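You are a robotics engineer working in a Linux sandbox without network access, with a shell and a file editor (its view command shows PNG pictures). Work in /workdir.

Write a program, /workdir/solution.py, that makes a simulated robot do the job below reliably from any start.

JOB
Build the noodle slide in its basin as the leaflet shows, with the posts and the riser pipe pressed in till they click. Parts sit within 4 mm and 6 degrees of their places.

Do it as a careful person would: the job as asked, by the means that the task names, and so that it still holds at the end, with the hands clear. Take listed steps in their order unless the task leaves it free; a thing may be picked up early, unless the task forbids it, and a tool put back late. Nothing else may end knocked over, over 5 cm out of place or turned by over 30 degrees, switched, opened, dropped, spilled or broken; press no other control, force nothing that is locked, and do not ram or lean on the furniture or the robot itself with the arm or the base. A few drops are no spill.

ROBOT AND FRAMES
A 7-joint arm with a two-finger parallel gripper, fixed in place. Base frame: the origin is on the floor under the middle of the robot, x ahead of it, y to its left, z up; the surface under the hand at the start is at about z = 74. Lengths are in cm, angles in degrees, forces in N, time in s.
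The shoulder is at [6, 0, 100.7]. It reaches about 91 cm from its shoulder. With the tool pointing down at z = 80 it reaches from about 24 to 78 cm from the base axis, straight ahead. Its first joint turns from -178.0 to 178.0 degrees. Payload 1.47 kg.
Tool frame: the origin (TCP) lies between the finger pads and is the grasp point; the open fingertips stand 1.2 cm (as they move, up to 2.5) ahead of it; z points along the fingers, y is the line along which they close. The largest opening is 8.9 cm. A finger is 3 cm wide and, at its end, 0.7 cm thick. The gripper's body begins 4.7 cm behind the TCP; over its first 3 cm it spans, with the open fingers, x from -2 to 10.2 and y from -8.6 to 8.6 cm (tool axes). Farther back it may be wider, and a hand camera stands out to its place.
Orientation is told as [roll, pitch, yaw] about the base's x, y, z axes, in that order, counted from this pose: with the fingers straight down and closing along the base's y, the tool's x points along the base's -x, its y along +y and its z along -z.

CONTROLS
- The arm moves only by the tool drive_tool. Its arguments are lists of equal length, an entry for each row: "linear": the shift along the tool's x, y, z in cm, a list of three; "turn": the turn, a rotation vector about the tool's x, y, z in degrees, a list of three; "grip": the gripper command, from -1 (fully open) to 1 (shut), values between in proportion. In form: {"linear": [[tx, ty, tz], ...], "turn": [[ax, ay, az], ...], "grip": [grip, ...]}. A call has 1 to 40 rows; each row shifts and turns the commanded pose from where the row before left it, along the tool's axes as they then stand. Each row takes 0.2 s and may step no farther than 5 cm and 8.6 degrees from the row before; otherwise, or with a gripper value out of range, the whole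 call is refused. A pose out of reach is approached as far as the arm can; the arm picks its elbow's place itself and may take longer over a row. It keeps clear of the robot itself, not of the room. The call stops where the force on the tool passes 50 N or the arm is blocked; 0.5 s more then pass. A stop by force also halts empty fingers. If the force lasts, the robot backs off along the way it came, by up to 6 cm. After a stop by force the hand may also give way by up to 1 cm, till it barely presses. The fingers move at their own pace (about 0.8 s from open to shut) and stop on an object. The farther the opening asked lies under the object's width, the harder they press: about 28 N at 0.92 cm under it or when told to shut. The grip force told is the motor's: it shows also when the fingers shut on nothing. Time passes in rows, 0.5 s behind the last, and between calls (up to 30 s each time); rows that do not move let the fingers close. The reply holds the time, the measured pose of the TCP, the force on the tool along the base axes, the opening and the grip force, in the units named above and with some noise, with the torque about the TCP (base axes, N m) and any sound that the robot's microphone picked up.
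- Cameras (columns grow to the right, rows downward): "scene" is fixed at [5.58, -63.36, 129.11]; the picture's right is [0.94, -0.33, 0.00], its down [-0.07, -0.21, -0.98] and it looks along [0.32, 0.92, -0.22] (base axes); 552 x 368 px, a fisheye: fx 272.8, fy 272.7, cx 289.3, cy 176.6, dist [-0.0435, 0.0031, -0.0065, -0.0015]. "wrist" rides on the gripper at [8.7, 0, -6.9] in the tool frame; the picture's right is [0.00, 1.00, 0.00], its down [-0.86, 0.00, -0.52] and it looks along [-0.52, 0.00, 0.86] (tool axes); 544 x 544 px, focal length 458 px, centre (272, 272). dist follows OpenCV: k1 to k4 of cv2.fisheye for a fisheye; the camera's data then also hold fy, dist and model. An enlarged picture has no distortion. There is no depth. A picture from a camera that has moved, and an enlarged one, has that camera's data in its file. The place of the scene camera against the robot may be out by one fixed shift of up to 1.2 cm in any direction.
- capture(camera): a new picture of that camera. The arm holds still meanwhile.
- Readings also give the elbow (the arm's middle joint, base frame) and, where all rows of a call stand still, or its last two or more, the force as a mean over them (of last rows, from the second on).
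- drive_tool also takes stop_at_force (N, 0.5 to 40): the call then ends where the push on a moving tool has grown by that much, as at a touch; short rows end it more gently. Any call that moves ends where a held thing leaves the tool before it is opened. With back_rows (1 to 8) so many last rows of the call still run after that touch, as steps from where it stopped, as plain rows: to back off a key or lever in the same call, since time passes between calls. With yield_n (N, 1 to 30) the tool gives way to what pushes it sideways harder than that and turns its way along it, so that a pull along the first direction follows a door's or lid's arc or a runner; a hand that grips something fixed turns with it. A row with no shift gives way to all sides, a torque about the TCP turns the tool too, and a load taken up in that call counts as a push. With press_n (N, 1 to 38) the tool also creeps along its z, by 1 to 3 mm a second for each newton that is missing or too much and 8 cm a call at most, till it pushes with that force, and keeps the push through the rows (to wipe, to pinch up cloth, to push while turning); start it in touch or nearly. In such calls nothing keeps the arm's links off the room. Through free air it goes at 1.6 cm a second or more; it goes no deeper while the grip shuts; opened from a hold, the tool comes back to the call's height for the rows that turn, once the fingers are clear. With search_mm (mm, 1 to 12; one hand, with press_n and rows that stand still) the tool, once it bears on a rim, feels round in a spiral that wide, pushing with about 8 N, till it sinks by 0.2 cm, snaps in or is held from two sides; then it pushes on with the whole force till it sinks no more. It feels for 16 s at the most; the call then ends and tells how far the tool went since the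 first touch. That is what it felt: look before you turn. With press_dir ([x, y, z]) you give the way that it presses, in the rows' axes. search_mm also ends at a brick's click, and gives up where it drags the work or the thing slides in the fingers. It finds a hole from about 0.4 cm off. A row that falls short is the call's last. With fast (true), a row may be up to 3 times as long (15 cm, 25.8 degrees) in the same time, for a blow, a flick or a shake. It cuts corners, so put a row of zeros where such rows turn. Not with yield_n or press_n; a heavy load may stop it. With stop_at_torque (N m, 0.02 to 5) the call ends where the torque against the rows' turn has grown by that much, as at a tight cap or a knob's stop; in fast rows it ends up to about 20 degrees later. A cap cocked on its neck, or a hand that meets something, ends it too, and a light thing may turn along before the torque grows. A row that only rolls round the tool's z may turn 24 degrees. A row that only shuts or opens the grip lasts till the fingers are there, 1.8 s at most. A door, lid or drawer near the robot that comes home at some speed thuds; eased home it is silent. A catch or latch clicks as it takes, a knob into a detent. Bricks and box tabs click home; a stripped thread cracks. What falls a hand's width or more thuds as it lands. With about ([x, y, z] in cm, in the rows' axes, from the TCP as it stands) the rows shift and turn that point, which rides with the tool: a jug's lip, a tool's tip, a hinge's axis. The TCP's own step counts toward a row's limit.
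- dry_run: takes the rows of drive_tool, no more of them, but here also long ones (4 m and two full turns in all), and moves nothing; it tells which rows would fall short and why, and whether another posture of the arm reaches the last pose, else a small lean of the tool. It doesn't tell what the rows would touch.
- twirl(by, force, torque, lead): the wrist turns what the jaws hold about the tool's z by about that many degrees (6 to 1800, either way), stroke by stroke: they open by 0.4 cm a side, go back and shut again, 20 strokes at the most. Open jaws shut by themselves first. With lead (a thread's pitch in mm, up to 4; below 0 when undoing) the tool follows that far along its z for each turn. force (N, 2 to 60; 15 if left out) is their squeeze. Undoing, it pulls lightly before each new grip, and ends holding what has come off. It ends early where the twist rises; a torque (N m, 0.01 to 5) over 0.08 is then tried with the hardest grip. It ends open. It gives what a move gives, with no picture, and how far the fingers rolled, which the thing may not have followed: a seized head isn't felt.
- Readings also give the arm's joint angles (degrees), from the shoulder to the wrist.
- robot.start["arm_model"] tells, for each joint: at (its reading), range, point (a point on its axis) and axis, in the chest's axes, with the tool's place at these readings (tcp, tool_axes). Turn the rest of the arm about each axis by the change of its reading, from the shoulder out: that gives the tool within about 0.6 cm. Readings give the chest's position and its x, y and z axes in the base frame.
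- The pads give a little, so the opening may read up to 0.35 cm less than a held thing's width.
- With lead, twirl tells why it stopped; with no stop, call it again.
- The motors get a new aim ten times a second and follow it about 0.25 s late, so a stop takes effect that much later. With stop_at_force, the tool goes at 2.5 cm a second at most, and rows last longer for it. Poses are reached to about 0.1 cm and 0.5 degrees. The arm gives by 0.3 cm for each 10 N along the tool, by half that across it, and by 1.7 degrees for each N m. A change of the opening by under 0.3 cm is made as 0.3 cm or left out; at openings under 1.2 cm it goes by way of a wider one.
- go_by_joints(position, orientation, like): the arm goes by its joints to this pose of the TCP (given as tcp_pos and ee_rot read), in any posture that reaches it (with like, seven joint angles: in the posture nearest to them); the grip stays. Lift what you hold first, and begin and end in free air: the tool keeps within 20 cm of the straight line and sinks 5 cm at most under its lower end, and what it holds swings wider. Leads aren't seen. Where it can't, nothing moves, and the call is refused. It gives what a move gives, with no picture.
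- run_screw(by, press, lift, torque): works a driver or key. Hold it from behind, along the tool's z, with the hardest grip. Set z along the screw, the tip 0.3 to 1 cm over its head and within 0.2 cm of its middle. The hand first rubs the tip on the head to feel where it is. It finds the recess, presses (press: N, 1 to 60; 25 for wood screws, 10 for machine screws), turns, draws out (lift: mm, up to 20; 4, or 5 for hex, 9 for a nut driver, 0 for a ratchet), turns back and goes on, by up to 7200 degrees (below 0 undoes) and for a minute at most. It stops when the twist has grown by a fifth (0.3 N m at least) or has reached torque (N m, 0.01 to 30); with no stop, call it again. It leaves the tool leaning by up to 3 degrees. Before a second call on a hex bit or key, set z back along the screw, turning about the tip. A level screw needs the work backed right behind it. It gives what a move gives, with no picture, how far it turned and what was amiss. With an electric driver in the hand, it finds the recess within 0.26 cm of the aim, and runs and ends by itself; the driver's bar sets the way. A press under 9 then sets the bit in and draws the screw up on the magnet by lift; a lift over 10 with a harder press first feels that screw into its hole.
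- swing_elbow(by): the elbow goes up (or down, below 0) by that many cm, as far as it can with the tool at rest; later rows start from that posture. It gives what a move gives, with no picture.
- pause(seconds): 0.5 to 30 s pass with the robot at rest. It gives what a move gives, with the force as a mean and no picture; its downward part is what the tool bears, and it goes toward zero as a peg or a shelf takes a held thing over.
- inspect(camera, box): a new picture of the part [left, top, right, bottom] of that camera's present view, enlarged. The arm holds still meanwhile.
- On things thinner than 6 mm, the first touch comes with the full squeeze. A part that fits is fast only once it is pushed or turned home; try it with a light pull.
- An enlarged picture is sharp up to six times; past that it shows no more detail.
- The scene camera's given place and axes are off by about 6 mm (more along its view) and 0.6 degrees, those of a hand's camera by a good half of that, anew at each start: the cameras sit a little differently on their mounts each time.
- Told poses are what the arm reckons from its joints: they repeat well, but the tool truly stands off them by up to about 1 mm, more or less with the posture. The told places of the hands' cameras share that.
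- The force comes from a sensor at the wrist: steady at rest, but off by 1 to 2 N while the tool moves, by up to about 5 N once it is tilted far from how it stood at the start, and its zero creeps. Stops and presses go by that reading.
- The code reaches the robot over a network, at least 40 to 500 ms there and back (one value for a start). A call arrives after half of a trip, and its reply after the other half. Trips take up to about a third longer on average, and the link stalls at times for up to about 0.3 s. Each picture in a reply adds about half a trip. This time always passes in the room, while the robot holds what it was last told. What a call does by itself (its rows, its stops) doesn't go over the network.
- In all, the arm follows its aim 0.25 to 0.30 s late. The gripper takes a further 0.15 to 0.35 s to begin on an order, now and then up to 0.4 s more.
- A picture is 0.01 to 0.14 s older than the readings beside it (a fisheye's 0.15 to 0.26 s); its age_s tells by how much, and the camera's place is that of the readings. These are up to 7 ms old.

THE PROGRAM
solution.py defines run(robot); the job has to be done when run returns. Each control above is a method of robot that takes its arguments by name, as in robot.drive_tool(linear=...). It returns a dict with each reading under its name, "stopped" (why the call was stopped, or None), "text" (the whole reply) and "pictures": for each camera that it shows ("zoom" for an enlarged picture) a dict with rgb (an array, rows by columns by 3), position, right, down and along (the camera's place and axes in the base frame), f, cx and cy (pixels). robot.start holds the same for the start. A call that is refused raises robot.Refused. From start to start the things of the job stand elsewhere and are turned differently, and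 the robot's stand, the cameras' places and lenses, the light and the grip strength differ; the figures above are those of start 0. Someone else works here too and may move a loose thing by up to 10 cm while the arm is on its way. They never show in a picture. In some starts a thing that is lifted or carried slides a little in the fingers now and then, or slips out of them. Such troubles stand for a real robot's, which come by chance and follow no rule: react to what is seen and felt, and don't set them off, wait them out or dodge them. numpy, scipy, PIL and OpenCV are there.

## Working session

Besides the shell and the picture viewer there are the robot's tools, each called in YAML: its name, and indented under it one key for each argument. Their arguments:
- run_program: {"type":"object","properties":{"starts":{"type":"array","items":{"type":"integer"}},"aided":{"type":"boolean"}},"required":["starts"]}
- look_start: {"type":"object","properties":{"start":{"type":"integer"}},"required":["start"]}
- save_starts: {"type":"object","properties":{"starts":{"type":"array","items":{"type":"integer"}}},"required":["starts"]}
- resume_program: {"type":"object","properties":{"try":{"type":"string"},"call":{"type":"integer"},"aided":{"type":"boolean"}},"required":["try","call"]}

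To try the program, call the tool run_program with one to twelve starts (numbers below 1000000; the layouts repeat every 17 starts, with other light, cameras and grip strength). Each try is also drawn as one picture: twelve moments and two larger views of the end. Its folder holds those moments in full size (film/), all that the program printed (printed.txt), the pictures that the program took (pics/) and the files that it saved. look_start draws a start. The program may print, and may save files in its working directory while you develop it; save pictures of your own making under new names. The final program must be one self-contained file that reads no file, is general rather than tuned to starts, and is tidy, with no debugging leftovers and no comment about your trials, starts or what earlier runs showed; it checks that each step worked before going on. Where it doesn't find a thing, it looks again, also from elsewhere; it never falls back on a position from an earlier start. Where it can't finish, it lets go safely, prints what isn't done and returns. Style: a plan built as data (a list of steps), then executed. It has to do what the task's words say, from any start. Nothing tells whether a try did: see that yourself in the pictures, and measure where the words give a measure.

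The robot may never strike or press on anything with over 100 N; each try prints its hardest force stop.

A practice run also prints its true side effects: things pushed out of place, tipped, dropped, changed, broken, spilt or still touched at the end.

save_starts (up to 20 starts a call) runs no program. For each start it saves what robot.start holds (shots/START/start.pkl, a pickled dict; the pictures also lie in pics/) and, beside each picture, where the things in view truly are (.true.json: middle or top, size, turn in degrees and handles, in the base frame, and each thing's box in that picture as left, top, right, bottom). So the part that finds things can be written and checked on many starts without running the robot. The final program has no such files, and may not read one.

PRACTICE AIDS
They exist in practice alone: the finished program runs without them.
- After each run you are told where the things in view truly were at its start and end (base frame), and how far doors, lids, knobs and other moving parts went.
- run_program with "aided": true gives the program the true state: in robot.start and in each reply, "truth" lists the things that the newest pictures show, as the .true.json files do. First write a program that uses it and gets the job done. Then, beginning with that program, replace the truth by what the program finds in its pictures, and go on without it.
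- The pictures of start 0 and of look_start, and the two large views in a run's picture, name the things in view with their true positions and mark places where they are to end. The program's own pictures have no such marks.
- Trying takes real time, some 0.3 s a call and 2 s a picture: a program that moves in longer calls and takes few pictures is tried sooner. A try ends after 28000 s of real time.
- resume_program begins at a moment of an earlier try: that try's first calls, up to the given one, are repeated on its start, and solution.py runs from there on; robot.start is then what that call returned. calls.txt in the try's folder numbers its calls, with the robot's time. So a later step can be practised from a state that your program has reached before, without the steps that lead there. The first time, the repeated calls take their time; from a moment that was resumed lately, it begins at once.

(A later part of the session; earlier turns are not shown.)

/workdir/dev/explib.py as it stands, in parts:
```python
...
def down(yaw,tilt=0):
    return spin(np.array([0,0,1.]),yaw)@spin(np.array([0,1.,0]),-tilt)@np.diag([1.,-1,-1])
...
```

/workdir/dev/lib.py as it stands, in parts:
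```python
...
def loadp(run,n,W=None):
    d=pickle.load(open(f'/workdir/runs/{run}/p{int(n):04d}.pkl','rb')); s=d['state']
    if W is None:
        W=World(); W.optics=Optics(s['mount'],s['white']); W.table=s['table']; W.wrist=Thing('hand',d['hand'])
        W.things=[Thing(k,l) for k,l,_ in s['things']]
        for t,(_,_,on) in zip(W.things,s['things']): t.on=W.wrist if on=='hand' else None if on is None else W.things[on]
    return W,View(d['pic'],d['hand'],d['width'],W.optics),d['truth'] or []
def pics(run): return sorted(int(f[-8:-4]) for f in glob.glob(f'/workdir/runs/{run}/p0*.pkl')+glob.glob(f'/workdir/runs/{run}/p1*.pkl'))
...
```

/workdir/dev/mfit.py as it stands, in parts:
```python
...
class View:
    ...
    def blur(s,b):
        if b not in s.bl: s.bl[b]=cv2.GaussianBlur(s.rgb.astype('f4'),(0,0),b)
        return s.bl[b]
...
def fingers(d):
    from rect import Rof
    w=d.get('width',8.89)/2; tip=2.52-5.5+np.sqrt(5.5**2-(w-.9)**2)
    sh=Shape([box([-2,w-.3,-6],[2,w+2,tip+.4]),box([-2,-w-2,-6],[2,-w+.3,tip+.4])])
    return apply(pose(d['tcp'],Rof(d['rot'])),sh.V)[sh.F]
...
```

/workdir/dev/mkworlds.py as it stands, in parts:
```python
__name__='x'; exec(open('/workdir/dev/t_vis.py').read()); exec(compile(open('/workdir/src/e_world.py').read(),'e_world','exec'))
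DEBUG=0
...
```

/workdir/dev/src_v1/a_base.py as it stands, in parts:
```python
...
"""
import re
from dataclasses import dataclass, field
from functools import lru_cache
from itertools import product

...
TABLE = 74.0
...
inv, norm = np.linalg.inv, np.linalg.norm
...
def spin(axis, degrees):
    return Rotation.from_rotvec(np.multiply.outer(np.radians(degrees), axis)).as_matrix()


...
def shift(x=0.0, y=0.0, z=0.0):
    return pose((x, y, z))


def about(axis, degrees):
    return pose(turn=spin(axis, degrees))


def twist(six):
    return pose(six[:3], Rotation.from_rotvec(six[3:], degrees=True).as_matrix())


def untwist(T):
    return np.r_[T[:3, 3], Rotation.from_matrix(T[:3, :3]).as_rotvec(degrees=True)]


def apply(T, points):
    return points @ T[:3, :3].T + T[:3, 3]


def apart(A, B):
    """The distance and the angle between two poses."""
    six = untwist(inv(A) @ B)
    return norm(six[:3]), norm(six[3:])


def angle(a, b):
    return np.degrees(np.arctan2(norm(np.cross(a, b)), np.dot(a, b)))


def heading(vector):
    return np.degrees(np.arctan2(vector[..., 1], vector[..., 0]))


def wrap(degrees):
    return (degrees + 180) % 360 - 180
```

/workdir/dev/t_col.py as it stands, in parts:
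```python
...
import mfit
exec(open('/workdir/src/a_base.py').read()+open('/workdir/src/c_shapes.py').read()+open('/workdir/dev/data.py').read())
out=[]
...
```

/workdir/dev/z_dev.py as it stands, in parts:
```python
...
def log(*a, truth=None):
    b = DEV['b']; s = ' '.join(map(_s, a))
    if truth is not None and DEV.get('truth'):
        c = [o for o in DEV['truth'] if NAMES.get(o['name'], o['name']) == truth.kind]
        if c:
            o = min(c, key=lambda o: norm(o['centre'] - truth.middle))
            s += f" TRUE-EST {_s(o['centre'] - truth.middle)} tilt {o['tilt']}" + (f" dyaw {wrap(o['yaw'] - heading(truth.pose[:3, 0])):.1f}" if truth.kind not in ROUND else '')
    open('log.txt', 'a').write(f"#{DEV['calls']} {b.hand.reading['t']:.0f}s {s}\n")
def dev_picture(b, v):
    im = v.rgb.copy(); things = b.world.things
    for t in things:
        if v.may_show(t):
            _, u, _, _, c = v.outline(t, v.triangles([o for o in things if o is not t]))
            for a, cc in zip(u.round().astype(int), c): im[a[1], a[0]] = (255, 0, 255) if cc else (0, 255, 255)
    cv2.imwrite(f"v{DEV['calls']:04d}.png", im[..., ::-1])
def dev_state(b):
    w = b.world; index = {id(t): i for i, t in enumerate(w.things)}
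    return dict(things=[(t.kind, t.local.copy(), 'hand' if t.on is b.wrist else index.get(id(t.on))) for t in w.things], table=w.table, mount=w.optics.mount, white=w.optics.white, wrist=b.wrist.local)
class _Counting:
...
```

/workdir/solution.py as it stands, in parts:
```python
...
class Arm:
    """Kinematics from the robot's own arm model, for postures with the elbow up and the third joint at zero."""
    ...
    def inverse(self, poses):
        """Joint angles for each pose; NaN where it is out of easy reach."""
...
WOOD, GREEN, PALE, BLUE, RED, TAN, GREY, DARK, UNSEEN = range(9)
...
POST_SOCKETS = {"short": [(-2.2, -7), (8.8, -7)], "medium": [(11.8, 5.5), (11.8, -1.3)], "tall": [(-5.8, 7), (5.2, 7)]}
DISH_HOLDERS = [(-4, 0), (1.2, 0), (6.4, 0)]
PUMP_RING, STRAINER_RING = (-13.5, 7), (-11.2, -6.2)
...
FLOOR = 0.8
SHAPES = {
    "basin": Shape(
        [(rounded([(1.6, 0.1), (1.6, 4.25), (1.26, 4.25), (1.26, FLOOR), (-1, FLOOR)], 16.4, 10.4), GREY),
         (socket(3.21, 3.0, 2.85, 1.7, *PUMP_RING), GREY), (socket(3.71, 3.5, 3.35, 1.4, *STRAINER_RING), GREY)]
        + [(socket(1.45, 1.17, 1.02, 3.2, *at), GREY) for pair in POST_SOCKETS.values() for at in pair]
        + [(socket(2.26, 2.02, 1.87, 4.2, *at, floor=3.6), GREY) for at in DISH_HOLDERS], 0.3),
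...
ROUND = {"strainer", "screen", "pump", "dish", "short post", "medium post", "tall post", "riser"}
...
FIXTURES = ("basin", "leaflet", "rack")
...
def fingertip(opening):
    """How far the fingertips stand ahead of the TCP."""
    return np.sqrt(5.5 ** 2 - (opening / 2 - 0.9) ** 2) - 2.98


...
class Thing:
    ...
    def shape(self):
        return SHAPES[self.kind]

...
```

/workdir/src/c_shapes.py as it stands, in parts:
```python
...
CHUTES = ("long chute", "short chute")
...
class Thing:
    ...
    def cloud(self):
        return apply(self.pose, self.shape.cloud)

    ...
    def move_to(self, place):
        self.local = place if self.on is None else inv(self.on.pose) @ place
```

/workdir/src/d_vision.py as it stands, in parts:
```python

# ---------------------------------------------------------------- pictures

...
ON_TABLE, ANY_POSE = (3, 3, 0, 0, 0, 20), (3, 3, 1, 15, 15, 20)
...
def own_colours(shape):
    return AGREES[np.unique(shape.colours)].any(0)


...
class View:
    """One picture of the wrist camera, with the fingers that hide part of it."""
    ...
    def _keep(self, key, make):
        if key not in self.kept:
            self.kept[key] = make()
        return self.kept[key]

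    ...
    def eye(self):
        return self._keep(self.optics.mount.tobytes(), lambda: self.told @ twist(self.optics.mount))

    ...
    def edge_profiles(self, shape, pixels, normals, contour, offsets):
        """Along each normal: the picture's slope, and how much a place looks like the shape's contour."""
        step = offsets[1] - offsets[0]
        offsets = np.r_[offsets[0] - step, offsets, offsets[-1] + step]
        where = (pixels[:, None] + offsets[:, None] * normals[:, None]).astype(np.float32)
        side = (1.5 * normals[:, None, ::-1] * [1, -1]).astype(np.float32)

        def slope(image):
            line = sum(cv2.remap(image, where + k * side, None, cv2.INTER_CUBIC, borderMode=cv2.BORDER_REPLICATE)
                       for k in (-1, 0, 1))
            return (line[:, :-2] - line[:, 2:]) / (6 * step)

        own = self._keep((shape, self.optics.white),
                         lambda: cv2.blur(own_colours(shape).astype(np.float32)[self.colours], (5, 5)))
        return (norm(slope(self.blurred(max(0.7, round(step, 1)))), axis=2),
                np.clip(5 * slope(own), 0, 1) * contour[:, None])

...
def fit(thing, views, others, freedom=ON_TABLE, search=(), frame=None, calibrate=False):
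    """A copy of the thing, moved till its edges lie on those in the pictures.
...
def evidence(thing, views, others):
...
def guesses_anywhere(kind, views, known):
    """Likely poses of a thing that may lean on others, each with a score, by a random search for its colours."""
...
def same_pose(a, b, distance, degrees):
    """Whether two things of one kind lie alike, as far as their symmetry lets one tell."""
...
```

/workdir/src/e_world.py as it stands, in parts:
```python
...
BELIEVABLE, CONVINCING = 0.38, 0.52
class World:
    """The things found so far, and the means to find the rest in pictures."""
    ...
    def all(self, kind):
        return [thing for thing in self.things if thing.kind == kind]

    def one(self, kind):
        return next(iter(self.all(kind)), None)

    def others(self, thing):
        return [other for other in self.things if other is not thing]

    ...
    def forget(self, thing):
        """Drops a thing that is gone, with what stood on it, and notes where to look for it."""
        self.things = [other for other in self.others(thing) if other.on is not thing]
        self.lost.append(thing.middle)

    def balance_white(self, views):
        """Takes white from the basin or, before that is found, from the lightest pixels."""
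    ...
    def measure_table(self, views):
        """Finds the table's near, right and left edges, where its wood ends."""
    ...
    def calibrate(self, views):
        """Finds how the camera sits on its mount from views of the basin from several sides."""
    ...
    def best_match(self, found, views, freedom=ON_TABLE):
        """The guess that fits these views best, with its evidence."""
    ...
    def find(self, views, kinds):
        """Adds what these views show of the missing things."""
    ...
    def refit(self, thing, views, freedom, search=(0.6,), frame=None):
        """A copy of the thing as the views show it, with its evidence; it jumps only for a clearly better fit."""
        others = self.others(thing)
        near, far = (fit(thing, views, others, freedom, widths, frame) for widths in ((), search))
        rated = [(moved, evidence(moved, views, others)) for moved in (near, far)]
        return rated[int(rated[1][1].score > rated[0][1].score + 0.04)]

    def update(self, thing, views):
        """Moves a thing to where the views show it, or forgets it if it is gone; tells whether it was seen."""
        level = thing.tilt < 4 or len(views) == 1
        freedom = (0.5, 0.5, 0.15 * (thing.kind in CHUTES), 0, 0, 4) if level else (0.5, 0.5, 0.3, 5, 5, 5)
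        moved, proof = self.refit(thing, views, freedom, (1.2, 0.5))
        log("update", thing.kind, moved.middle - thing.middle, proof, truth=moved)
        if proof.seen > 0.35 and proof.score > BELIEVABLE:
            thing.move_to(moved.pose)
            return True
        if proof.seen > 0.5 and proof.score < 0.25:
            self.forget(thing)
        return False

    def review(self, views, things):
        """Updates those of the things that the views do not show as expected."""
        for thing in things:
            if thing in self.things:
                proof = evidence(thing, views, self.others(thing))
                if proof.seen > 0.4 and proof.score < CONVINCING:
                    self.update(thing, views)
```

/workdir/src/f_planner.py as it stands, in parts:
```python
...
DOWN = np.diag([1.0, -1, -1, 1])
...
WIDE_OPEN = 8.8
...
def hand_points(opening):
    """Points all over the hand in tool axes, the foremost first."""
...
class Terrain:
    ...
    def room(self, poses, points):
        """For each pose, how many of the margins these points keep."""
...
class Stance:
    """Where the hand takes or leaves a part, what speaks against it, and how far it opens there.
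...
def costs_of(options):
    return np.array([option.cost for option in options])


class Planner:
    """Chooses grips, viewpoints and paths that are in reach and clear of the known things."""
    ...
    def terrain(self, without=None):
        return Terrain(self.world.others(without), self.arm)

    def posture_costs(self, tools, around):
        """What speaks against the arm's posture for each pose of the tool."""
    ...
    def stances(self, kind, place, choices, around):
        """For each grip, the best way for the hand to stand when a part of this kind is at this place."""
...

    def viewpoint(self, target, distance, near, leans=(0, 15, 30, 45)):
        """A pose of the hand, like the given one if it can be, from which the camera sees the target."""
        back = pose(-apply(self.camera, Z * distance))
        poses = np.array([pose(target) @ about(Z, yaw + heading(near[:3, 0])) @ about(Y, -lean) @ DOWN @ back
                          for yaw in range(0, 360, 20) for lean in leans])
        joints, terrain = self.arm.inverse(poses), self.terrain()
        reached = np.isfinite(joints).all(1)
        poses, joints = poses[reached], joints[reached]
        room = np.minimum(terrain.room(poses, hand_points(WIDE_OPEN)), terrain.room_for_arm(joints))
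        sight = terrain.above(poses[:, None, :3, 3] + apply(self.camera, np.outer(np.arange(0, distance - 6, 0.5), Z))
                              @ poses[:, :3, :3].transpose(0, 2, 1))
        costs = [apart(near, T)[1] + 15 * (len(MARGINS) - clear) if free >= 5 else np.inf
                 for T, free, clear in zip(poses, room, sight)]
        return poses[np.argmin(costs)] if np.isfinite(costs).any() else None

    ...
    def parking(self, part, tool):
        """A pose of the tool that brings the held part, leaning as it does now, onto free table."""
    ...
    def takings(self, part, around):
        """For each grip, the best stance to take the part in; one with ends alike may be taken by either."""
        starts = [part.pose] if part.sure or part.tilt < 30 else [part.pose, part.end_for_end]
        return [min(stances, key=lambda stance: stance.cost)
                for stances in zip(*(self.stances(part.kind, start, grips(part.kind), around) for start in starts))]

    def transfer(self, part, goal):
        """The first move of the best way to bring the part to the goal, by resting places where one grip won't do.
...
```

```bash
cd /workdir && cat > src/g_hand.py <<'E'


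# ---------------------------------------------------------------- moving the hand

class Trouble(Exception):
    """Something did not go as planned."""


class Hand:
    """The robot's controls in terms of poses."""
    FLIP, WIDEST = np.diag([-1.0, 1, -1]), 8.89

    def __init__(self, robot):
        self.robot, self.reading, self.grip, self.clicks = robot, robot.start, -1.0, 0

    @property
    def pose(self):
        turn = Rotation.from_euler("xyz", self.reading["ee_rot"], degrees=True).as_matrix()
        return pose(self.reading["tcp_pos"], turn @ self.FLIP)

    @property
    def opening(self):
        return self.reading["gripper_width"]

    @property
    def empty(self):
        return self.opening < 0.15

    @property
    def joints(self):
        return np.array(self.reading["joint angles"])

    def call(self, control, **arguments):
        """Runs a control and listens for clicks; tells whether it ran to its end."""
        try:
            self.reading = getattr(self.robot, control)(**arguments)
        except self.robot.Refused as refusal:
            log("refused", control, str(refusal)[:200])
            return False
        self.clicks += bool(re.search(r"heard:.*(snap|click)", self.reading["text"]))
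        if "left the tool" in (self.reading["stopped"] or ""):
            raise Trouble("it slipped out of the fingers")
        return not self.reading["stopped"]

    def drive(self, rows, **options):
        return all(self.call("drive_tool", linear=some[:, :3].tolist(), turn=some[:, 3:].tolist(),
                             grip=[self.grip] * len(some), **options)
                   for some in np.split(np.array(rows), range(40, len(rows), 40)))

    def follow(self, poses, pace=4.6, **options):
        """Leads the tool through these poses, by at most this many cm a row; tells whether it came to their end."""
        here, rows = self.pose, []
        for there in poses:
            distance, degrees = apart(here, there)
            count = int(max(distance / pace, degrees / 8.3)) + 1
            step = untwist(inv(here) @ there) / count
            for _ in range(count):
                rows.append(step)
                step = np.r_[step[:3] @ twist(step)[:3, :3], step[3:]]
            here = there
        return self.drive(rows, **options)

    def move(self, poses, pace=4.6, **options):
        """Follows poses that should be free of any touch."""
        if not self.follow(poses, pace, **options) or apart(self.pose, poses[-1])[0] > 1:
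            raise Trouble("the hand was held up on its way")

    def settle(self, goal):
        for _ in range(2):
            distance, degrees = apart(self.pose, goal)
            if distance > 0.04 or degrees > 0.25:
                self.follow([goal], 1)

    def press(self, force, **options):
        """Pushes straight down."""
        self.drive(np.zeros((8, 6)), press_n=force, press_dir=(-self.pose[2, :3]).tolist(), **options)

    def open_to(self, width):
        self.grip = float(np.clip(1 - 2 * width / self.WIDEST, -1, 1))
        if abs(self.opening - width) > 0.15:
            self.drive(np.zeros((1, 6)))

    def repose(self, goal, joints):
        """Goes to a pose by the joints, into the given posture; tells whether it could."""
        orientation = Rotation.from_matrix(goal[:3, :3] @ self.FLIP).as_euler("xyz", degrees=True)
        self.call("go_by_joints", position=goal[:3, 3].tolist(), orientation=orientation.tolist(), like=joints.tolist())
        return apart(self.pose, goal)[0] < 1

    def picture(self, optics):
        return View(self.robot.capture(camera="wrist")["pictures"]["wrist"], self.pose, self.opening, optics)
E
cat > src/h_builder.py <<'E'


# ---------------------------------------------------------------- doing the steps

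SURVEY = [(38, -28, 18), (64, -28, 30), (66, 0, 36), (66, 28, 36), (62, 54, 32), (38, 54, 20), (38, 26, 15), (38, 0, 15)]
ATTEMPTS = 14
TOUCH, LIGHT_PUSH, FIRM_PUSH = 4, 10, 32


class Builder:
    """Finds, takes, fits and checks the parts."""

    def __init__(self, robot):
        self.hand, self.arm, self.world = Hand(robot), Arm(robot.start), World()
        first = View(robot.start["pictures"]["wrist"], self.hand.pose, self.hand.opening, self.world.optics)
        self.planner = Planner(self.arm, self.world, inv(self.hand.pose) @ first.told)
        self.held, self.done, self.stance = None, {}, Stance(opening=WIDE_OPEN)
        self.survey_turns = cycle((0, 70, -70))

    @property
    def basin(self):
        return self.world.one("basin")

    def loose(self):
        return [thing for thing in self.world.things if thing.kind not in FIXTURES and thing not in self.done.values()]

    # ------------------------------------------------------------ getting about

    def unfold(self):
        """Leaves the start's posture for the one that the planner works with."""
        here = self.hand.pose
        self.hand.follow([shift(z=max(0, TABLE + 34 - here[2, 3])) @ here])
        ahead = heading(here[:3, 3] - self.arm.shoulder)
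        for reach, height in ((42, 36), (46, 40), (38, 42)):
            goal = pose(self.arm.shoulder * [1, 1, 0]) @ about(Z, ahead) @ shift(reach, 0, TABLE + height) @ DOWN
            if self.hand.repose(goal, self.arm.inverse(goal)[0]):
                return
        raise Trouble("the arm does not unfold")

    def travel(self, goal, all_the_way=False):
        """Brings the hand to a place straight over the goal, or on to the goal itself."""
        hand = self.hand
        points = hand_points(round(hand.opening, 1))
        if self.held:
            points = np.r_[points, apply(self.held.local, self.held.shape.cloud)]
        route = self.planner.route(hand.pose, goal, points, self.planner.terrain(self.held))
        if route is None:
            raise Trouble("there is no clear way")
        kept = [route[0]]
        for here, ahead in zip(route[1:], route[2:]):
            distance, degrees = apart(kept[-1], ahead)
            if distance > 4.4 or degrees > 8:
                kept.append(here)
        hand.move(kept + [route[-1]] + [goal] * all_the_way)
        if abs(hand.joints[2]) > 25:
            log("elbow", hand.joints)
            hand.call("swing_elbow", by=15)
            log("elbow now", hand.joints)

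    def back_off(self, rise):
        """Opens the hand as its stance allows, and leaves the way it came."""
        hand = self.hand
        hand.open_to(self.stance.opening)
        out = hand.pose @ shift(z=-self.stance.slide)
        self.stance = Stance(opening=self.stance.opening)
        hand.follow([out, shift(z=rise) @ out], 1.2)

    # ------------------------------------------------------------ looking

    def look(self):
        return self.hand.picture(self.world.optics)

    def look_at(self, target, distance, near, **options):
        for farther in (0, 6, 14):
            viewpoint = self.planner.viewpoint(target, distance + farther, near, **options)
            if viewpoint is not None:
                self.travel(viewpoint, True)
                return self.look()
        raise Trouble("there is no place to look from")

    def facing(self, target, turn=0):
        return about(Z, heading(target - self.arm.shoulder) + turn) @ DOWN

    def look_around(self, target, distance):
        return [self.look_at(target, distance, self.facing(target, turn)) for turn in (-90, 0, 90)]

    def survey(self):
        views, turn = [], next(self.survey_turns)
        for x, y, lean in SURVEY:
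            near = about(Z, heading(np.array([x, y]) - self.arm.shoulder[:2]) / 2 + turn) @ DOWN
            views.append(self.look_at(np.array([x, y, TABLE]), 52, near, leans=(lean,)))
        return views

    def find_everything(self):
        """Surveys the table, learns the camera from the basin, and finds the other things."""
        world, views = self.world, []
        self.unfold()
        while self.basin is None:
            if len(views) >= 3 * len(SURVEY):
                raise Trouble("the basin is not to be seen")
            views += self.survey()
            world.balance_white(views)
            world.find(views, ["basin"])
        middle = self.basin.middle
        views.append(self.look_at(middle + (28, 0, 8), 52, self.facing(middle), leans=(50, 60)))
        world.find(views, ["leaflet"])
        close = [self.look_at(middle, 38, self.facing(middle, turn), leans=(lean,))
                 for turn, lean in ((-100, 9), (0, -4), (100, 9))]
        world.balance_white(close)
        world.calibrate(views[-2:-1] + close)
        world.measure_table(views)
        world.find(views + close, world.missing())
        log("missing", world.missing(), world.optics.mount, world.table)
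        if world.missing():
            self.search()

    def take_stock(self, views):
        """Finds the missing things in these views, and notes which of the known ones have moved."""
        world = self.world
        world.find(views, world.missing())
        missing = world.missing()
        world.review(views, [*world.all("rack"), *world.all("leaflet"), *self.loose()])
        self.check(views, [step for step in self.done if not step.clicks])
        if world.missing() != missing:
            world.find(views, world.missing())
        for view in views: dev_picture(self, view)

    def search(self):
        """Looks for what is missing: round where it was last seen, all over the table, and in the rack and the basin."""
        world = self.world
        self.hand.open_to(WIDE_OPEN)
        for spot in world.lost[:2]:
            if world.missing():
                self.take_stock(self.look_around(np.r_[spot[:2], TABLE + 2], 48))
        if world.missing():
            self.take_stock(self.survey())
        for holder in world.all("rack") + [self.basin]:
            if world.missing():
                self.take_stock(self.look_around(holder.middle, 36))
        world.lost.clear()
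        log("searched", world.missing())

    def sight(self, part):
        """Takes a close look at a part and its neighbours; from two sides, if it doesn't stand upright."""
        stance = min(self.planner.takings(part, self.planner.terrain(part)), key=lambda stance: stance.cost)
        near = self.facing(part.middle) if stance.tool is None else stance.tool
        aside = -70 * np.sign(wrap(heading(near[:3, 0]) - heading(part.middle - self.arm.shoulder)) + 1e-6)
        views = [self.look_at(part.middle, 22 + 1.1 * part.shape.radius, about(Z, turn) @ near)
                 for turn in ((aside, 0) if part.tilt > 4 else (0,))]
        seen = self.world.update(part, views)
        if not seen and part in self.world.things:
            self.world.forget(part)
        self.world.review(views, [*self.world.all("rack"), *(thing for thing in self.loose() if thing is not part)])
        for view in views: dev_picture(self, view)
        if self.world.lost:
            raise Trouble("things are not where they were")

    def sight_held(self, view):
        """Finds how the part sits in the fingers."""
        part, world = self.held, self.world
        pinch = self.hand.pose @ shift(z=fingertip(self.hand.opening) - 1)
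        moved, proof = world.refit(part, [view], (0.25, 0.08, 0.3, 0.7, 3, 1), (0.5,), pinch)
        if proof.score < CONVINCING:
            log("held poor", proof)
            for turn in (0, -20, 20, -40, 40):
                swung = Thing(part.kind, pinch @ about(Y, turn) @ inv(pinch) @ part.pose)
                swung = fit(swung, [view], world.others(part), (1, 0.2, 1, 4, 12, 6), (1.5, 0.5), pinch)
                rival = evidence(swung, [view], world.others(part))
                if rival.score > proof.score + 0.06:
                    moved, proof = swung, rival
        log("held", untwist(inv(pinch) @ moved.pose @ inv(part.pose) @ pinch), proof, truth=moved)
        if proof.seen > 0.3 and proof.score < 0.3:
            dev_picture(self, view)
            raise Trouble(f"the {part.kind} is not seen in the fingers")
        part.move_to(moved.pose)

    def sight_seat(self, view, step):
        """The pose in which the step's part is to end, from how the basin and the part's support stand now."""
        world, basin = self.world, self.basin
        if evidence(basin, [view], world.others(basin)).seen:
            moved, proof = world.refit(basin, [view], (0.5, 0.5, 0, 0, 0, 2), (1.0, 0.4))
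            log("basin", untwist(inv(basin.pose) @ moved.pose)[[0, 1, 5]], proof, truth=moved)
            basin.move_to(moved.pose)
        place = basin.pose @ step.place
        for support in world.all(step.support):
            moved, proof = world.refit(support, [view], (0.2, 0.2, 0, 0.7, 0.7, 0), (0.4,))
            top = support.shape.high * Z
            log("support", apply(moved.pose, top) - apply(support.pose, top), proof, truth=moved)
            if proof.score > BELIEVABLE:
                place = pose(apply(moved.pose, top) - apply(support.pose, top)) @ place
        return place

    def check(self, views, steps):
        """Takes those steps as undone whose parts these views show out of place."""
        for step in steps:
            part = self.done[step]
            before = evidence(part, views, self.world.others(part))
            if before.seen < 0.4:
                continue
            moved, proof = self.world.refit(part, views, (0.5, 0.5, 0.15 * len(views), 4, 4, 4))
            log("check", part.kind, untwist(inv(part.pose) @ moved.pose), before, proof, truth=part)
            if proof.score < 0.25:
                self.world.forget(self.done.pop(step))
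            elif proof.score > before.score + 0.08 and not same_pose(moved, part, 0.42, 6):
                self.done.pop(step).move_to(moved.pose)

    # ------------------------------------------------------------ handling

    def take(self, part, way):
        """Comes down on the part, makes sure that it is still there, grips it and lifts it."""
        hand, tool, back = self.hand, way.stance.tool, shift(z=-way.stance.slide)
        hand.open_to(way.stance.opening)
        self.stance = Stance(opening=way.stance.opening)
        self.travel(tool @ back)
        tips = apply(tool @ back, hand_points(way.stance.opening)[:100])[:, 2].min()
        over = shift(z=max(part.cloud[:, 2].max() + 1.5 - tips, 0))
        self.planner.failed.append(tool)
        hand.move([over @ tool @ back], 1, stop_at_force=TOUCH + 1)
        view, was = self.look(), Thing(part.kind, part.pose)
        self.world.update(part, [view])
        dev_picture(self, view)
        if part not in self.world.things or not same_pose(part, was, 0.6, 6):
            self.planner.failed.pop()
            raise Trouble(f"the {part.kind} is not where it was")
        tool = part.pose @ inv(was.pose) @ tool
        hand.move([over @ tool @ back, tool @ back], 0.4, stop_at_force=TOUCH)
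        self.stance = way.stance
        if way.stance.slide:
            hand.move([tool], 0.3, stop_at_force=TOUCH)
        hand.settle(tool)
        hand.open_to(0)
        log("gripped", part.kind, way.grip.width, hand.reading["text"])
        if hand.empty or abs(hand.opening - way.grip.width) > 0.5:
            raise Trouble(f"the fingers missed the {part.kind}")
        self.planner.failed.pop()
        self.stance = Stance(opening=way.stance.opening)
        self.held, part.on, part.local = part, hand, inv(hand.pose) @ tool @ inv(way.grip.tool)
        hand.move([shift(z=3.5) @ hand.pose], 0.8)

    def aligned(self, place, like):
        """The tool's pose that brings the held part to the place; a round part turns as little as it can."""
        part = self.held
        if part.kind in ROUND:
            turn = (like @ part.local)[:3, :3]
            place = pose(place[:3, 3], Rotation.align_vectors([place[:3, 2]], [turn[:, 2]])[0].as_matrix() @ turn)
        return place @ inv(part.local)

    def line_up(self, tool, place, step):
        """Brings the held part to just over its place, by two looks; gives the tool's pose for the part in place."""
        hand, planned = self.hand, tool
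        over = shift(z=0.8 + (step.depth if step else 0))
        for _ in range(2):
            view = self.look()
            if step:
                place = self.sight_seat(view, step)
            self.sight_held(view)
            dev_picture(self, view)
            tool = self.aligned(place, tool)
            if apart(tool, planned)[1] > 8 and not self.planner.allows(tool, hand.opening, self.held):
                raise Trouble(f"the {self.held.kind} has turned too far in the fingers")
            level = shift(z=max(hand.pose[2, 3] - tool[2, 3], over[2, 3]))
            hand.move([level @ tool, over @ tool], 0.5, stop_at_force=TOUCH + 1)
        hand.settle(over @ tool)
        return tool

    def seat(self, tool, step):
        """Lowers the held part into its seat, feeling for it if need be; tells whether it went all the way in."""
        hand = self.hand
        hand.follow([shift(z=-0.7) @ tool], 0.13, stop_at_force=TOUCH)
        log("lowered", (hand.pose - tool)[:3, 3], hand.reading["text"])
        if hand.pose[2, 3] - tool[2, 3] > (0.6 if step.clicks else 0.3):
            hand.press(FIRM_PUSH if step.clicks else LIGHT_PUSH, search_mm=4)
            log("searched", (hand.pose - tool)[:3, 3], hand.reading["text"])
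        return -0.62 - step.clicks < hand.pose[2, 3] - tool[2, 3] < (0.6 if step.clicks else 0.36)

    def click_in(self, clicks):
        """Presses the held rod till it clicks; without a click, a light pull tells whether it is fast."""
        hand = self.hand
        for force in (FIRM_PUSH, FIRM_PUSH + 5):
            if hand.clicks == clicks:
                hand.press(force)
                log("pressed", hand.pose[2, 3], hand.reading["text"])
        if hand.clicks > clicks:
            return True
        fast = not hand.follow([shift(z=1.2) @ hand.pose], 0.1, stop_at_force=TOUCH + 1)
        log("pulled", fast, hand.pose[2, 3], hand.reading["text"])
        hand.press(FIRM_PUSH if fast else TOUCH)
        return fast

    def let_go(self, place, on=None):
        part, self.held = self.held, None
        part.on = on
        part.move_to(place)
        self.back_off(5.5)

    def put(self, way, step):
        """Carries the held part to its seat or, with no step, to its resting place, and leaves it there."""
        hand, part = self.hand, self.held
        stance = self.planner.stances(part.kind, way.place, [way.grip], self.planner.terrain(part))[0]
        if stance.tool is None:
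            raise Trouble(f"there is no room to put the {part.kind} down")
        tool, clicks = stance.tool, hand.clicks
        self.travel(tool)
        if step is None:
            tool = self.line_up(tool, way.place, step)
            hand.follow([shift(z=-0.7) @ tool], 0.13, stop_at_force=TOUCH - 1)
            log("laid", (hand.pose - tool)[:3, 3], hand.reading["text"])
            self.stance = stance
            return self.let_go(tool @ part.local)
        for _ in range(3):
            tool = self.line_up(tool, way.place, step)
            if self.seat(tool, step) or hand.clicks > clicks:
                break
            hand.move([shift(z=step.depth + 3) @ tool], 0.5)
        else:
            raise Trouble(f"the {part.kind} does not go into its seat")
        fast = not step.clicks or self.click_in(clicks)
        self.stance = stance
        self.let_go(self.basin.pose @ step.place, self.basin)
        if not fast:
            if not part.sure:
                part.move_to(part.end_for_end)
            part.sure = not part.sure
            raise Trouble(f"the {part.kind} does not click")
        self.done[step], view = part, self.look()
        if not step.clicks:
            self.check([view], [step])
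        dev_picture(self, view)

    def set_down(self):
        """Lays what the hand holds on free table, just as it hangs, to be found and taken anew."""
        hand, part = self.hand, self.held
        tool = self.planner.parking(part, hand.pose)
        if tool is not None:
            self.travel(shift(z=5) @ tool)
        hand.follow([shift(z=TABLE - hand.pose[2, 3]) @ hand.pose], 0.3, stop_at_force=TOUCH)
        self.stance = Stance(opening=min(hand.opening + 3, WIDE_OPEN))
        self.let_go(part.pose)
        self.world.forget(part)

    def recover(self):
        """Gets the hand empty and clear after any trouble."""
        hand = self.hand
        try:
            hand.call("pause", seconds=1.5)
            if self.held and not hand.empty:
                hand.follow([shift(z=5) @ hand.pose], 0.8)
                self.set_down()
        except Trouble:
            hand.call("pause", seconds=1.5)
        if self.held and not hand.empty:
            hand.follow([shift(z=TABLE - hand.pose[2, 3]) @ hand.pose], 0.3, stop_at_force=TOUCH)
        if self.held:
            self.world.forget(self.held)
        self.held = None
        self.back_off(np.clip(TABLE + 22 - hand.pose[2, 3], 2, 16))

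    # ------------------------------------------------------------ following the plan

    def choose(self, kind):
        """The loose part of this kind that is easiest to take; one that lies in the basin comes first."""
        parts = [thing for thing in self.loose() if thing.kind == kind]
        if not parts:
            raise Trouble(f"no {kind} is to be seen")
        inside = [part for part in parts if (abs(apply(inv(self.basin.pose), part.middle)) < self.basin.shape.high)[:2].all()]
        parts = inside or parts
        return parts[0] if len(parts) == 1 else min(
            parts, key=lambda part: costs_of(self.planner.takings(part, self.planner.terrain(part))).min())

    def make_room(self, part):
        """Moves the nearest loose thing that can be taken away from a part that cannot."""
        gaps = {other: cKDTree(other.cloud).query(part.cloud)[0].min() for other in self.loose() if other is not part}
        for other in sorted((other for other in gaps if gaps[other] < 9), key=gaps.get):
            self.sight(other)
            way = self.planner.transfer(other, None)
            if np.isfinite(way.cost):
                self.take(other, way)
                return self.put(way, None)
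        self.world.forget(part)
        raise Trouble(f"there is no way to take the {part.kind}")

    def advance(self, step):
        """Brings a part to the step's place, or one move nearer to it."""
        if self.world.lost or all(thing.kind != step.kind for thing in self.loose()):
            return self.search()
        part, goal = self.choose(step.kind), self.basin.pose @ step.place
        self.sight(part)
        if not step.clicks and same_pose(part, Thing(part.kind, goal), 0.3, 4):
            self.done[step], part.on, part.local = part, self.basin, step.place
            return
        way = self.planner.transfer(part, goal)
        if not np.isfinite(way.cost):
            return self.make_room(part)
        log("STEP", step.kind, way.cost, way.grip.width, round(angle(-way.stance.tool[:3, 2], Z)), "goal" if way.place is goal else f"stage {angle(way.place[:3, 2], Z):.0f}")
        self.take(part, way)
        self.put(way, step if way.place is goal else None)

    def follow(self, plan):
        """Does the steps in their order, and again those that turn out undone, till a last look finds all in place."""
        attempts = Counter()
        while True:
            step = next((step for step in plan if step not in self.done), None)
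            attempts[step] += 1
            if attempts[step] > ATTEMPTS:
                raise Trouble("too many attempts")
            try:
                if step:
                    self.advance(step)
                else:
                    views = self.look_around(self.basin.middle + 6 * Z, 46)
                    self.world.update(self.basin, views)
                    self.check(views, [step for step in plan if not step.clicks])
                    for view in views: dev_picture(self, view)
                    if len(self.done) == len(plan):
                        return
            except Trouble as trouble:
                print(f"Trying again: {trouble}.")
                log("TROUBLE", str(trouble), self.hand.reading["text"])
                self.recover()
E
cat > src/i_plan.py <<'E'


# ---------------------------------------------------------------- the plan

@dataclass(eq=False)
class Step:
    """One part to fit: its number in the leaflet, its pose in the basin's axes, and how deep it sinks into its seat.

    support names the part that it stands on, where that has play.
    """
    number: int
    kind: str
    place: np.ndarray
    depth: float
    clicks: bool = False
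    support: str = None


def chute_place(posts, yaw):
    middle = np.mean(POST_SOCKETS[posts], 0)
    return shift(*middle, FLOOR + SHAPES[posts + " post"].high[2] - CHUTE_SEAT) @ about(Z, yaw)


CHUTE_SEAT, RISER_SEAT, SPOUT_SEAT = 1.2, 1.65, 1.8
RISER_FOOT = FLOOR + SHAPES["pump"].high[2] - RISER_SEAT
SPOUT_FOOT = RISER_FOOT + SHAPES["riser"].high[2] - SPOUT_SEAT

PLAN = [
    Step(2, "strainer", shift(*STRAINER_RING, FLOOR), 0.6),
    Step(2, "screen", shift(*PUMP_RING, FLOOR), 0.9),
    Step(3, "pump", shift(*PUMP_RING, FLOOR), 3.6),
    *[Step(4, "dish", shift(*at, 3.6), 0.6) for at in DISH_HOLDERS],
    *[Step(5, "short post", shift(*at, FLOOR), 2.4, clicks=True) for at in POST_SOCKETS["short"]],
    *[Step(6, "medium post", shift(*at, FLOOR), 2.4, clicks=True) for at in POST_SOCKETS["medium"]],
    Step(7, "riser", shift(*PUMP_RING, RISER_FOOT), RISER_SEAT, clicks=True, support="pump"),
    *[Step(7, "tall post", shift(*at, FLOOR), 2.4, clicks=True) for at in POST_SOCKETS["tall"]],
    Step(8, "long chute", chute_place("short", 180), CHUTE_SEAT),
    Step(9, "short chute", chute_place("medium", -90), CHUTE_SEAT),
    Step(10, "long chute", chute_place("tall", 0), CHUTE_SEAT),
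    Step(11, "spout", shift(*PUMP_RING, SPOUT_FOOT), SPOUT_SEAT, support="riser"),
]
E
cat > src/j_run.py <<'E'


def run(robot):
    builder = Builder(robot)
    try:
        builder.find_everything()
        builder.follow(PLAN)
    except Trouble as trouble:
        print(f"Stopping: {trouble}.")
        builder.recover()
    undone = [f"step {step.number} ({step.kind})" for step in PLAN if step not in builder.done]
    print("Not done: " + ", ".join(undone) if undone else "The noodle slide is built.")
E
python - <<'E'
def sub(f,a,b,n=1):
    s=open(f).read(); assert s.count(a)>=1,(f,a); open(f,'w').write(s.replace(a,b) if n==0 else s.replace(a,b,n))
sub('src/a_base.py','import re\n','import re\nfrom collections import Counter\n')
sub('src/a_base.py','import product','import cycle, product')
sub('src/a_base.py','''    return Rotation.from_rotvec(np.multiply.outer(np.radians(degrees), axis)).as_matrix()
''','''    turn, along = np.radians(degrees)[..., None, None], np.outer(axis, axis)
    return along + np.cos(turn) * (np.eye(3) - along) + np.sin(turn) * np.cross(np.eye(3), axis)
''')
f='src/f_planner.py'
sub(f,'''    def viewpoint(''','''    def allows(self, tool, opening, part):
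        """Whether the hand can stand here while it holds the part."""
        around = self.terrain(part)
        return np.isfinite(self.posture_costs(tool[None], around)[0]) and around.room(tool[None], hand_points(round(opening + 0.8, 1)))[0]

    def viewpoint(''')
f='src/e_world.py'
sub(f,'''        level = thing.tilt < 4 or len(views) == 1
        freedom = (0.5, 0.5, 0.15 * (thing.kind in CHUTES), 0, 0, 4) if level else (0.5, 0.5, 0.3, 5, 5, 5)
''','''        freedom = (0.5, 0.5, 0.15 * (thing.kind in CHUTES), 0, 0, 4 * (thing.kind not in ROUND or thing.tilt > 4))
        if thing.tilt > 4 and len(views) > 1:
            freedom = (0.5, 0.5, 0.3, 5, 5, 5)
''')
sub(f,'''            thing.move_to(moved.pose)
            return True''','''            gap = moved.cloud[:, 2].min() - TABLE
            thing.move_to(shift(z=-gap * (gap < 0.25 and thing.kind not in FIXTURES)) @ moved.pose)
            return True''')
f='src/d_vision.py'
sub(f,'''        own = self._keep((shape, self.optics.white),
                         lambda: cv2.blur(own_colours(shape).astype(np.float32)[self.colours], (5, 5)))
''','''        own = np.c_[own_colours(shape), own_colours(shape) & (np.arange(9) != GREY)].astype(np.float32)
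        own = self._keep((shape, self.optics.white), lambda: cv2.blur(own[self.colours], (5, 5)))
''')
sub(f,'np.clip(5 * slope(own), 0, 1)','np.clip(5 * slope(own).max(2), 0, 1)')
f='dev/z_dev.py'
sub(f,"'hand' if t.on is b.wrist","'hand' if t.on is b.hand")
sub(f,", wrist=b.wrist.local)",", sure=[t.sure for t in w.things], done={PLAN.index(s): index.get(id(t)) for s, t in b.done.items()})")
E
cat > build.sh <<'E'
#!/bin/bash
cd /workdir
if [ "$1" = final ]; then cat src/*.py | grep -vE '^\s*(log\(|dev_picture\(|for view in views: dev_picture)' > solution.py
else cat src/*.py dev/z_dev.py > solution.py; fi
[ -n "$2" ] && cat "$2" >> solution.py
python -c "exec(compile(open('/workdir/solution.py').read(),'s','exec'))"
E
./build.sh && python - <<'E'
import sys; sys.path.insert(0,'/workdir')
exec(open('/workdir/src/a_base.py').read())
a=np.array([1,2,3.]);a/=norm(a)
print(abs(spin(a,33)-Rotation.from_rotvec(a*33,degrees=True).as_matrix()).max(), spin(a,np.array([1.,2])).shape)
E
grep -h -o '"foot_top_z": \[[0-9.]*' shots/*/pics/*scene.true.json | sort | uniq -c
```

```text
1.1102230246251565e-16 (2, 3, 3)
      1 "foot_top_z": [73.7
      1 "foot_top_z": [73.8
      2 "foot_top_z": [73.9
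    371 "foot_top_z": [74.0
      1 "foot_top_z": [74.6
     88 "foot_top_z": [74.8
```

```bash
cd /workdir && sed -i 's/^DEBUG=0/def log(*a,**k): pass/' dev/lib.py && cat > dev/t_any.py <<'E'
exec(open('/workdir/dev/lib.py').read())
run=sys.argv[1]; ns=pics(run); W,_,_=loadp(run,ns[12]); V=[loadp(run,n,W)[1] for n in ns[:12]]
for t in list(W.things):
    if t.kind in FIXTURES: continue
    seen=[evidence(t,[v],W.others(t)).seen for v in V]; vs=[V[i] for i in np.argsort(seen)[::-1][:3]]
    keep=W.things; W.things=W.others(t); t0=time.time()
    g=guesses_anywhere(t.kind,vs,W.things); t1=time.time(); m,e=W.best_match(g,vs,ANY_POSE)
    b=max(g,key=lambda x:x[0]) if g else None
    print(f'{t.kind:12s} seen',np.sort(seen)[::-1][:3].round(1), 'guess',b and f'{b[0]:.2f} {norm(b[1].middle-t.middle):.1f} {angle(b[1].pose[:3,2],t.pose[:3,2]):.0f}', 'fit',m and f'{norm(m.middle-t.middle):.2f} {angle(m.pose[:3,2],t.pose[:3,2]):.0f} score {e.score:.2f} vs {evidence(t,vs,W.things).score:.2f}',f'{t1-t0:.1f}+{time.time()-t1:.1f}s')
    W.things=keep
E
export OMP_NUM_THREADS=1; (python dev/t_any.py 012_start0 > /tmp/a.txt 2>&1 &  python dev/t_any.py 012_start2 > /tmp/b.txt 2>&1; wait); cat /tmp/a.txt /tmp/b.txt
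```

```text
long chute   seen [1.  0.6 0.4] guess 0.51 1.5 9 fit 0.02 0 score 0.90 vs 0.90 0.3+0.9s
long chute   seen [1.  1.  0.9] guess 0.72 1.5 27 fit 0.25 8 score 0.84 vs 0.85 0.3+1.1s
short chute  seen [1. 1. 0.] guess 0.48 1.1 27 fit 0.10 8 score 0.83 vs 0.90 0.3+0.6s
strainer     seen [1. 1. 1.] guess 0.86 1.9 72 fit 1.88 147 score 0.75 vs 0.85 0.3+0.6s
pump         seen [1.  1.  0.3] guess 0.49 0.3 159 fit 0.03 0 score 0.87 vs 0.87 0.3+0.4s
spout        seen [1. 1. 1.] guess 0.67 0.3 3 fit 0.16 0 score 0.80 vs 0.75 0.3+0.5s
dish         seen [1. 1. 1.] guess 0.64 0.6 77 fit 0.04 1 score 0.78 vs 0.79 0.3+0.5s
dish         seen [1.  1.  0.8] guess 0.59 1.0 82 fit 0.03 2 score 0.70 vs 0.69 0.3+0.4s
dish         seen [1.  1.  0.2] guess 0.50 1.0 59 fit 0.05 1 score 0.65 vs 0.66 0.3+0.4s
screen       seen [1.  0.6 0. ] guess 0.46 1.9 91 fit 1.18 106 score 0.58 vs 0.78 0.3+0.4s
riser        seen [1. 0. 0.] guess 0.06 18.6 158 fit 18.83 158 score 0.03 vs 0.74 0.3+0.6s
tall post    seen [1. 0. 0.] guess None fit None 0.1+0.0s
tall post    seen [1.  0.6 0.2] guess 0.44 0.3 3 fit 0.17 0 score 0.88 vs 0.86 0.4+0.2s
medium post  seen [1.  0.8 0. ] guess 0.53 0.1 2 fit 0.06 0 score 0.88 vs 0.89 0.4+0.2s
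medium post  seen [1.  1.  0.9] guess 0.58 0.8 2 fit 0.12 0 score 0.78 vs 0.75 0.4+0.2s
short post   seen [1.  0.8 0.5] guess 0.46 2.0 82 fit 0.01 0 score 0.86 vs 0.86 0.4+0.4s
short post   seen [1.  1.  0.4] guess 0.55 1.8 121 fit 0.07 174 score 0.78 vs 0.78 0.4+0.5s
long chute   seen [1.  1.  0.7] guess 0.63 2.0 36 fit 0.02 0 score 0.92 vs 0.92 0.3+1.2s
long chute   seen [1. 1. 1.] guess 0.73 0.3 2 fit 0.06 0 score 0.82 vs 0.80 0.3+1.1s
short chute  seen [1.  0.8 0.4] guess 0.61 0.5 6 fit 0.21 0 score 0.85 vs 0.77 0.4+1.0s
strainer     seen [1. 1. 1.] guess 0.88 2.0 147 fit 0.29 16 score 0.73 vs 0.82 0.3+0.6s
pump         seen [1. 1. 0.] guess 0.44 0.5 37 fit 0.03 0 score 0.86 vs 0.88 0.3+0.4s
spout        seen [1. 0. 0.] guess None fit None 0.1+0.0s
dish         seen [1.  1.  0.9] guess 0.64 0.9 77 fit 0.10 0 score 0.72 vs 0.72 0.3+0.4s
dish         seen [1. 1. 0.] guess 0.43 0.6 83 fit 1.27 108 score 0.16 vs 0.68 0.3+0.3s
dish         seen [1.  1.  0.8] guess 0.62 0.7 96 fit 0.23 3 score 0.60 vs 0.56 0.4+0.4s
screen       seen [1. 1. 0.] guess 0.59 17.9 93 fit None 0.4+0.0s
riser        seen [1.  1.  0.6] guess 0.59 45.8 53 fit None 0.4+0.0s
tall post    seen [1.  1.  0.6] guess 0.61 0.5 1 fit 0.18 0 score 0.78 vs 0.75 0.3+0.2s
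tall post    seen [1.  1.  0.9] guess 0.70 0.2 2 fit 0.08 0 score 0.75 vs 0.74 0.4+0.2s
medium post  seen [1.  1.  0.9] guess 0.74 0.7 1 fit 0.07 0 score 0.80 vs 0.80 0.4+0.1s
medium post  seen [1. 1. 1.] guess 0.70 0.9 172 fit 0.09 1 score 0.79 vs 0.76 0.4+0.2s
short post   seen [1. 1. 1.] guess 0.56 0.2 1 fit 0.07 1 score 0.78 vs 0.80 0.4+0.3s
short post   seen [1.  1.  0.1] guess 0.38 0.2 175 fit 0.24 178 score 0.77 vs 0.75 0.4+0.5s
```

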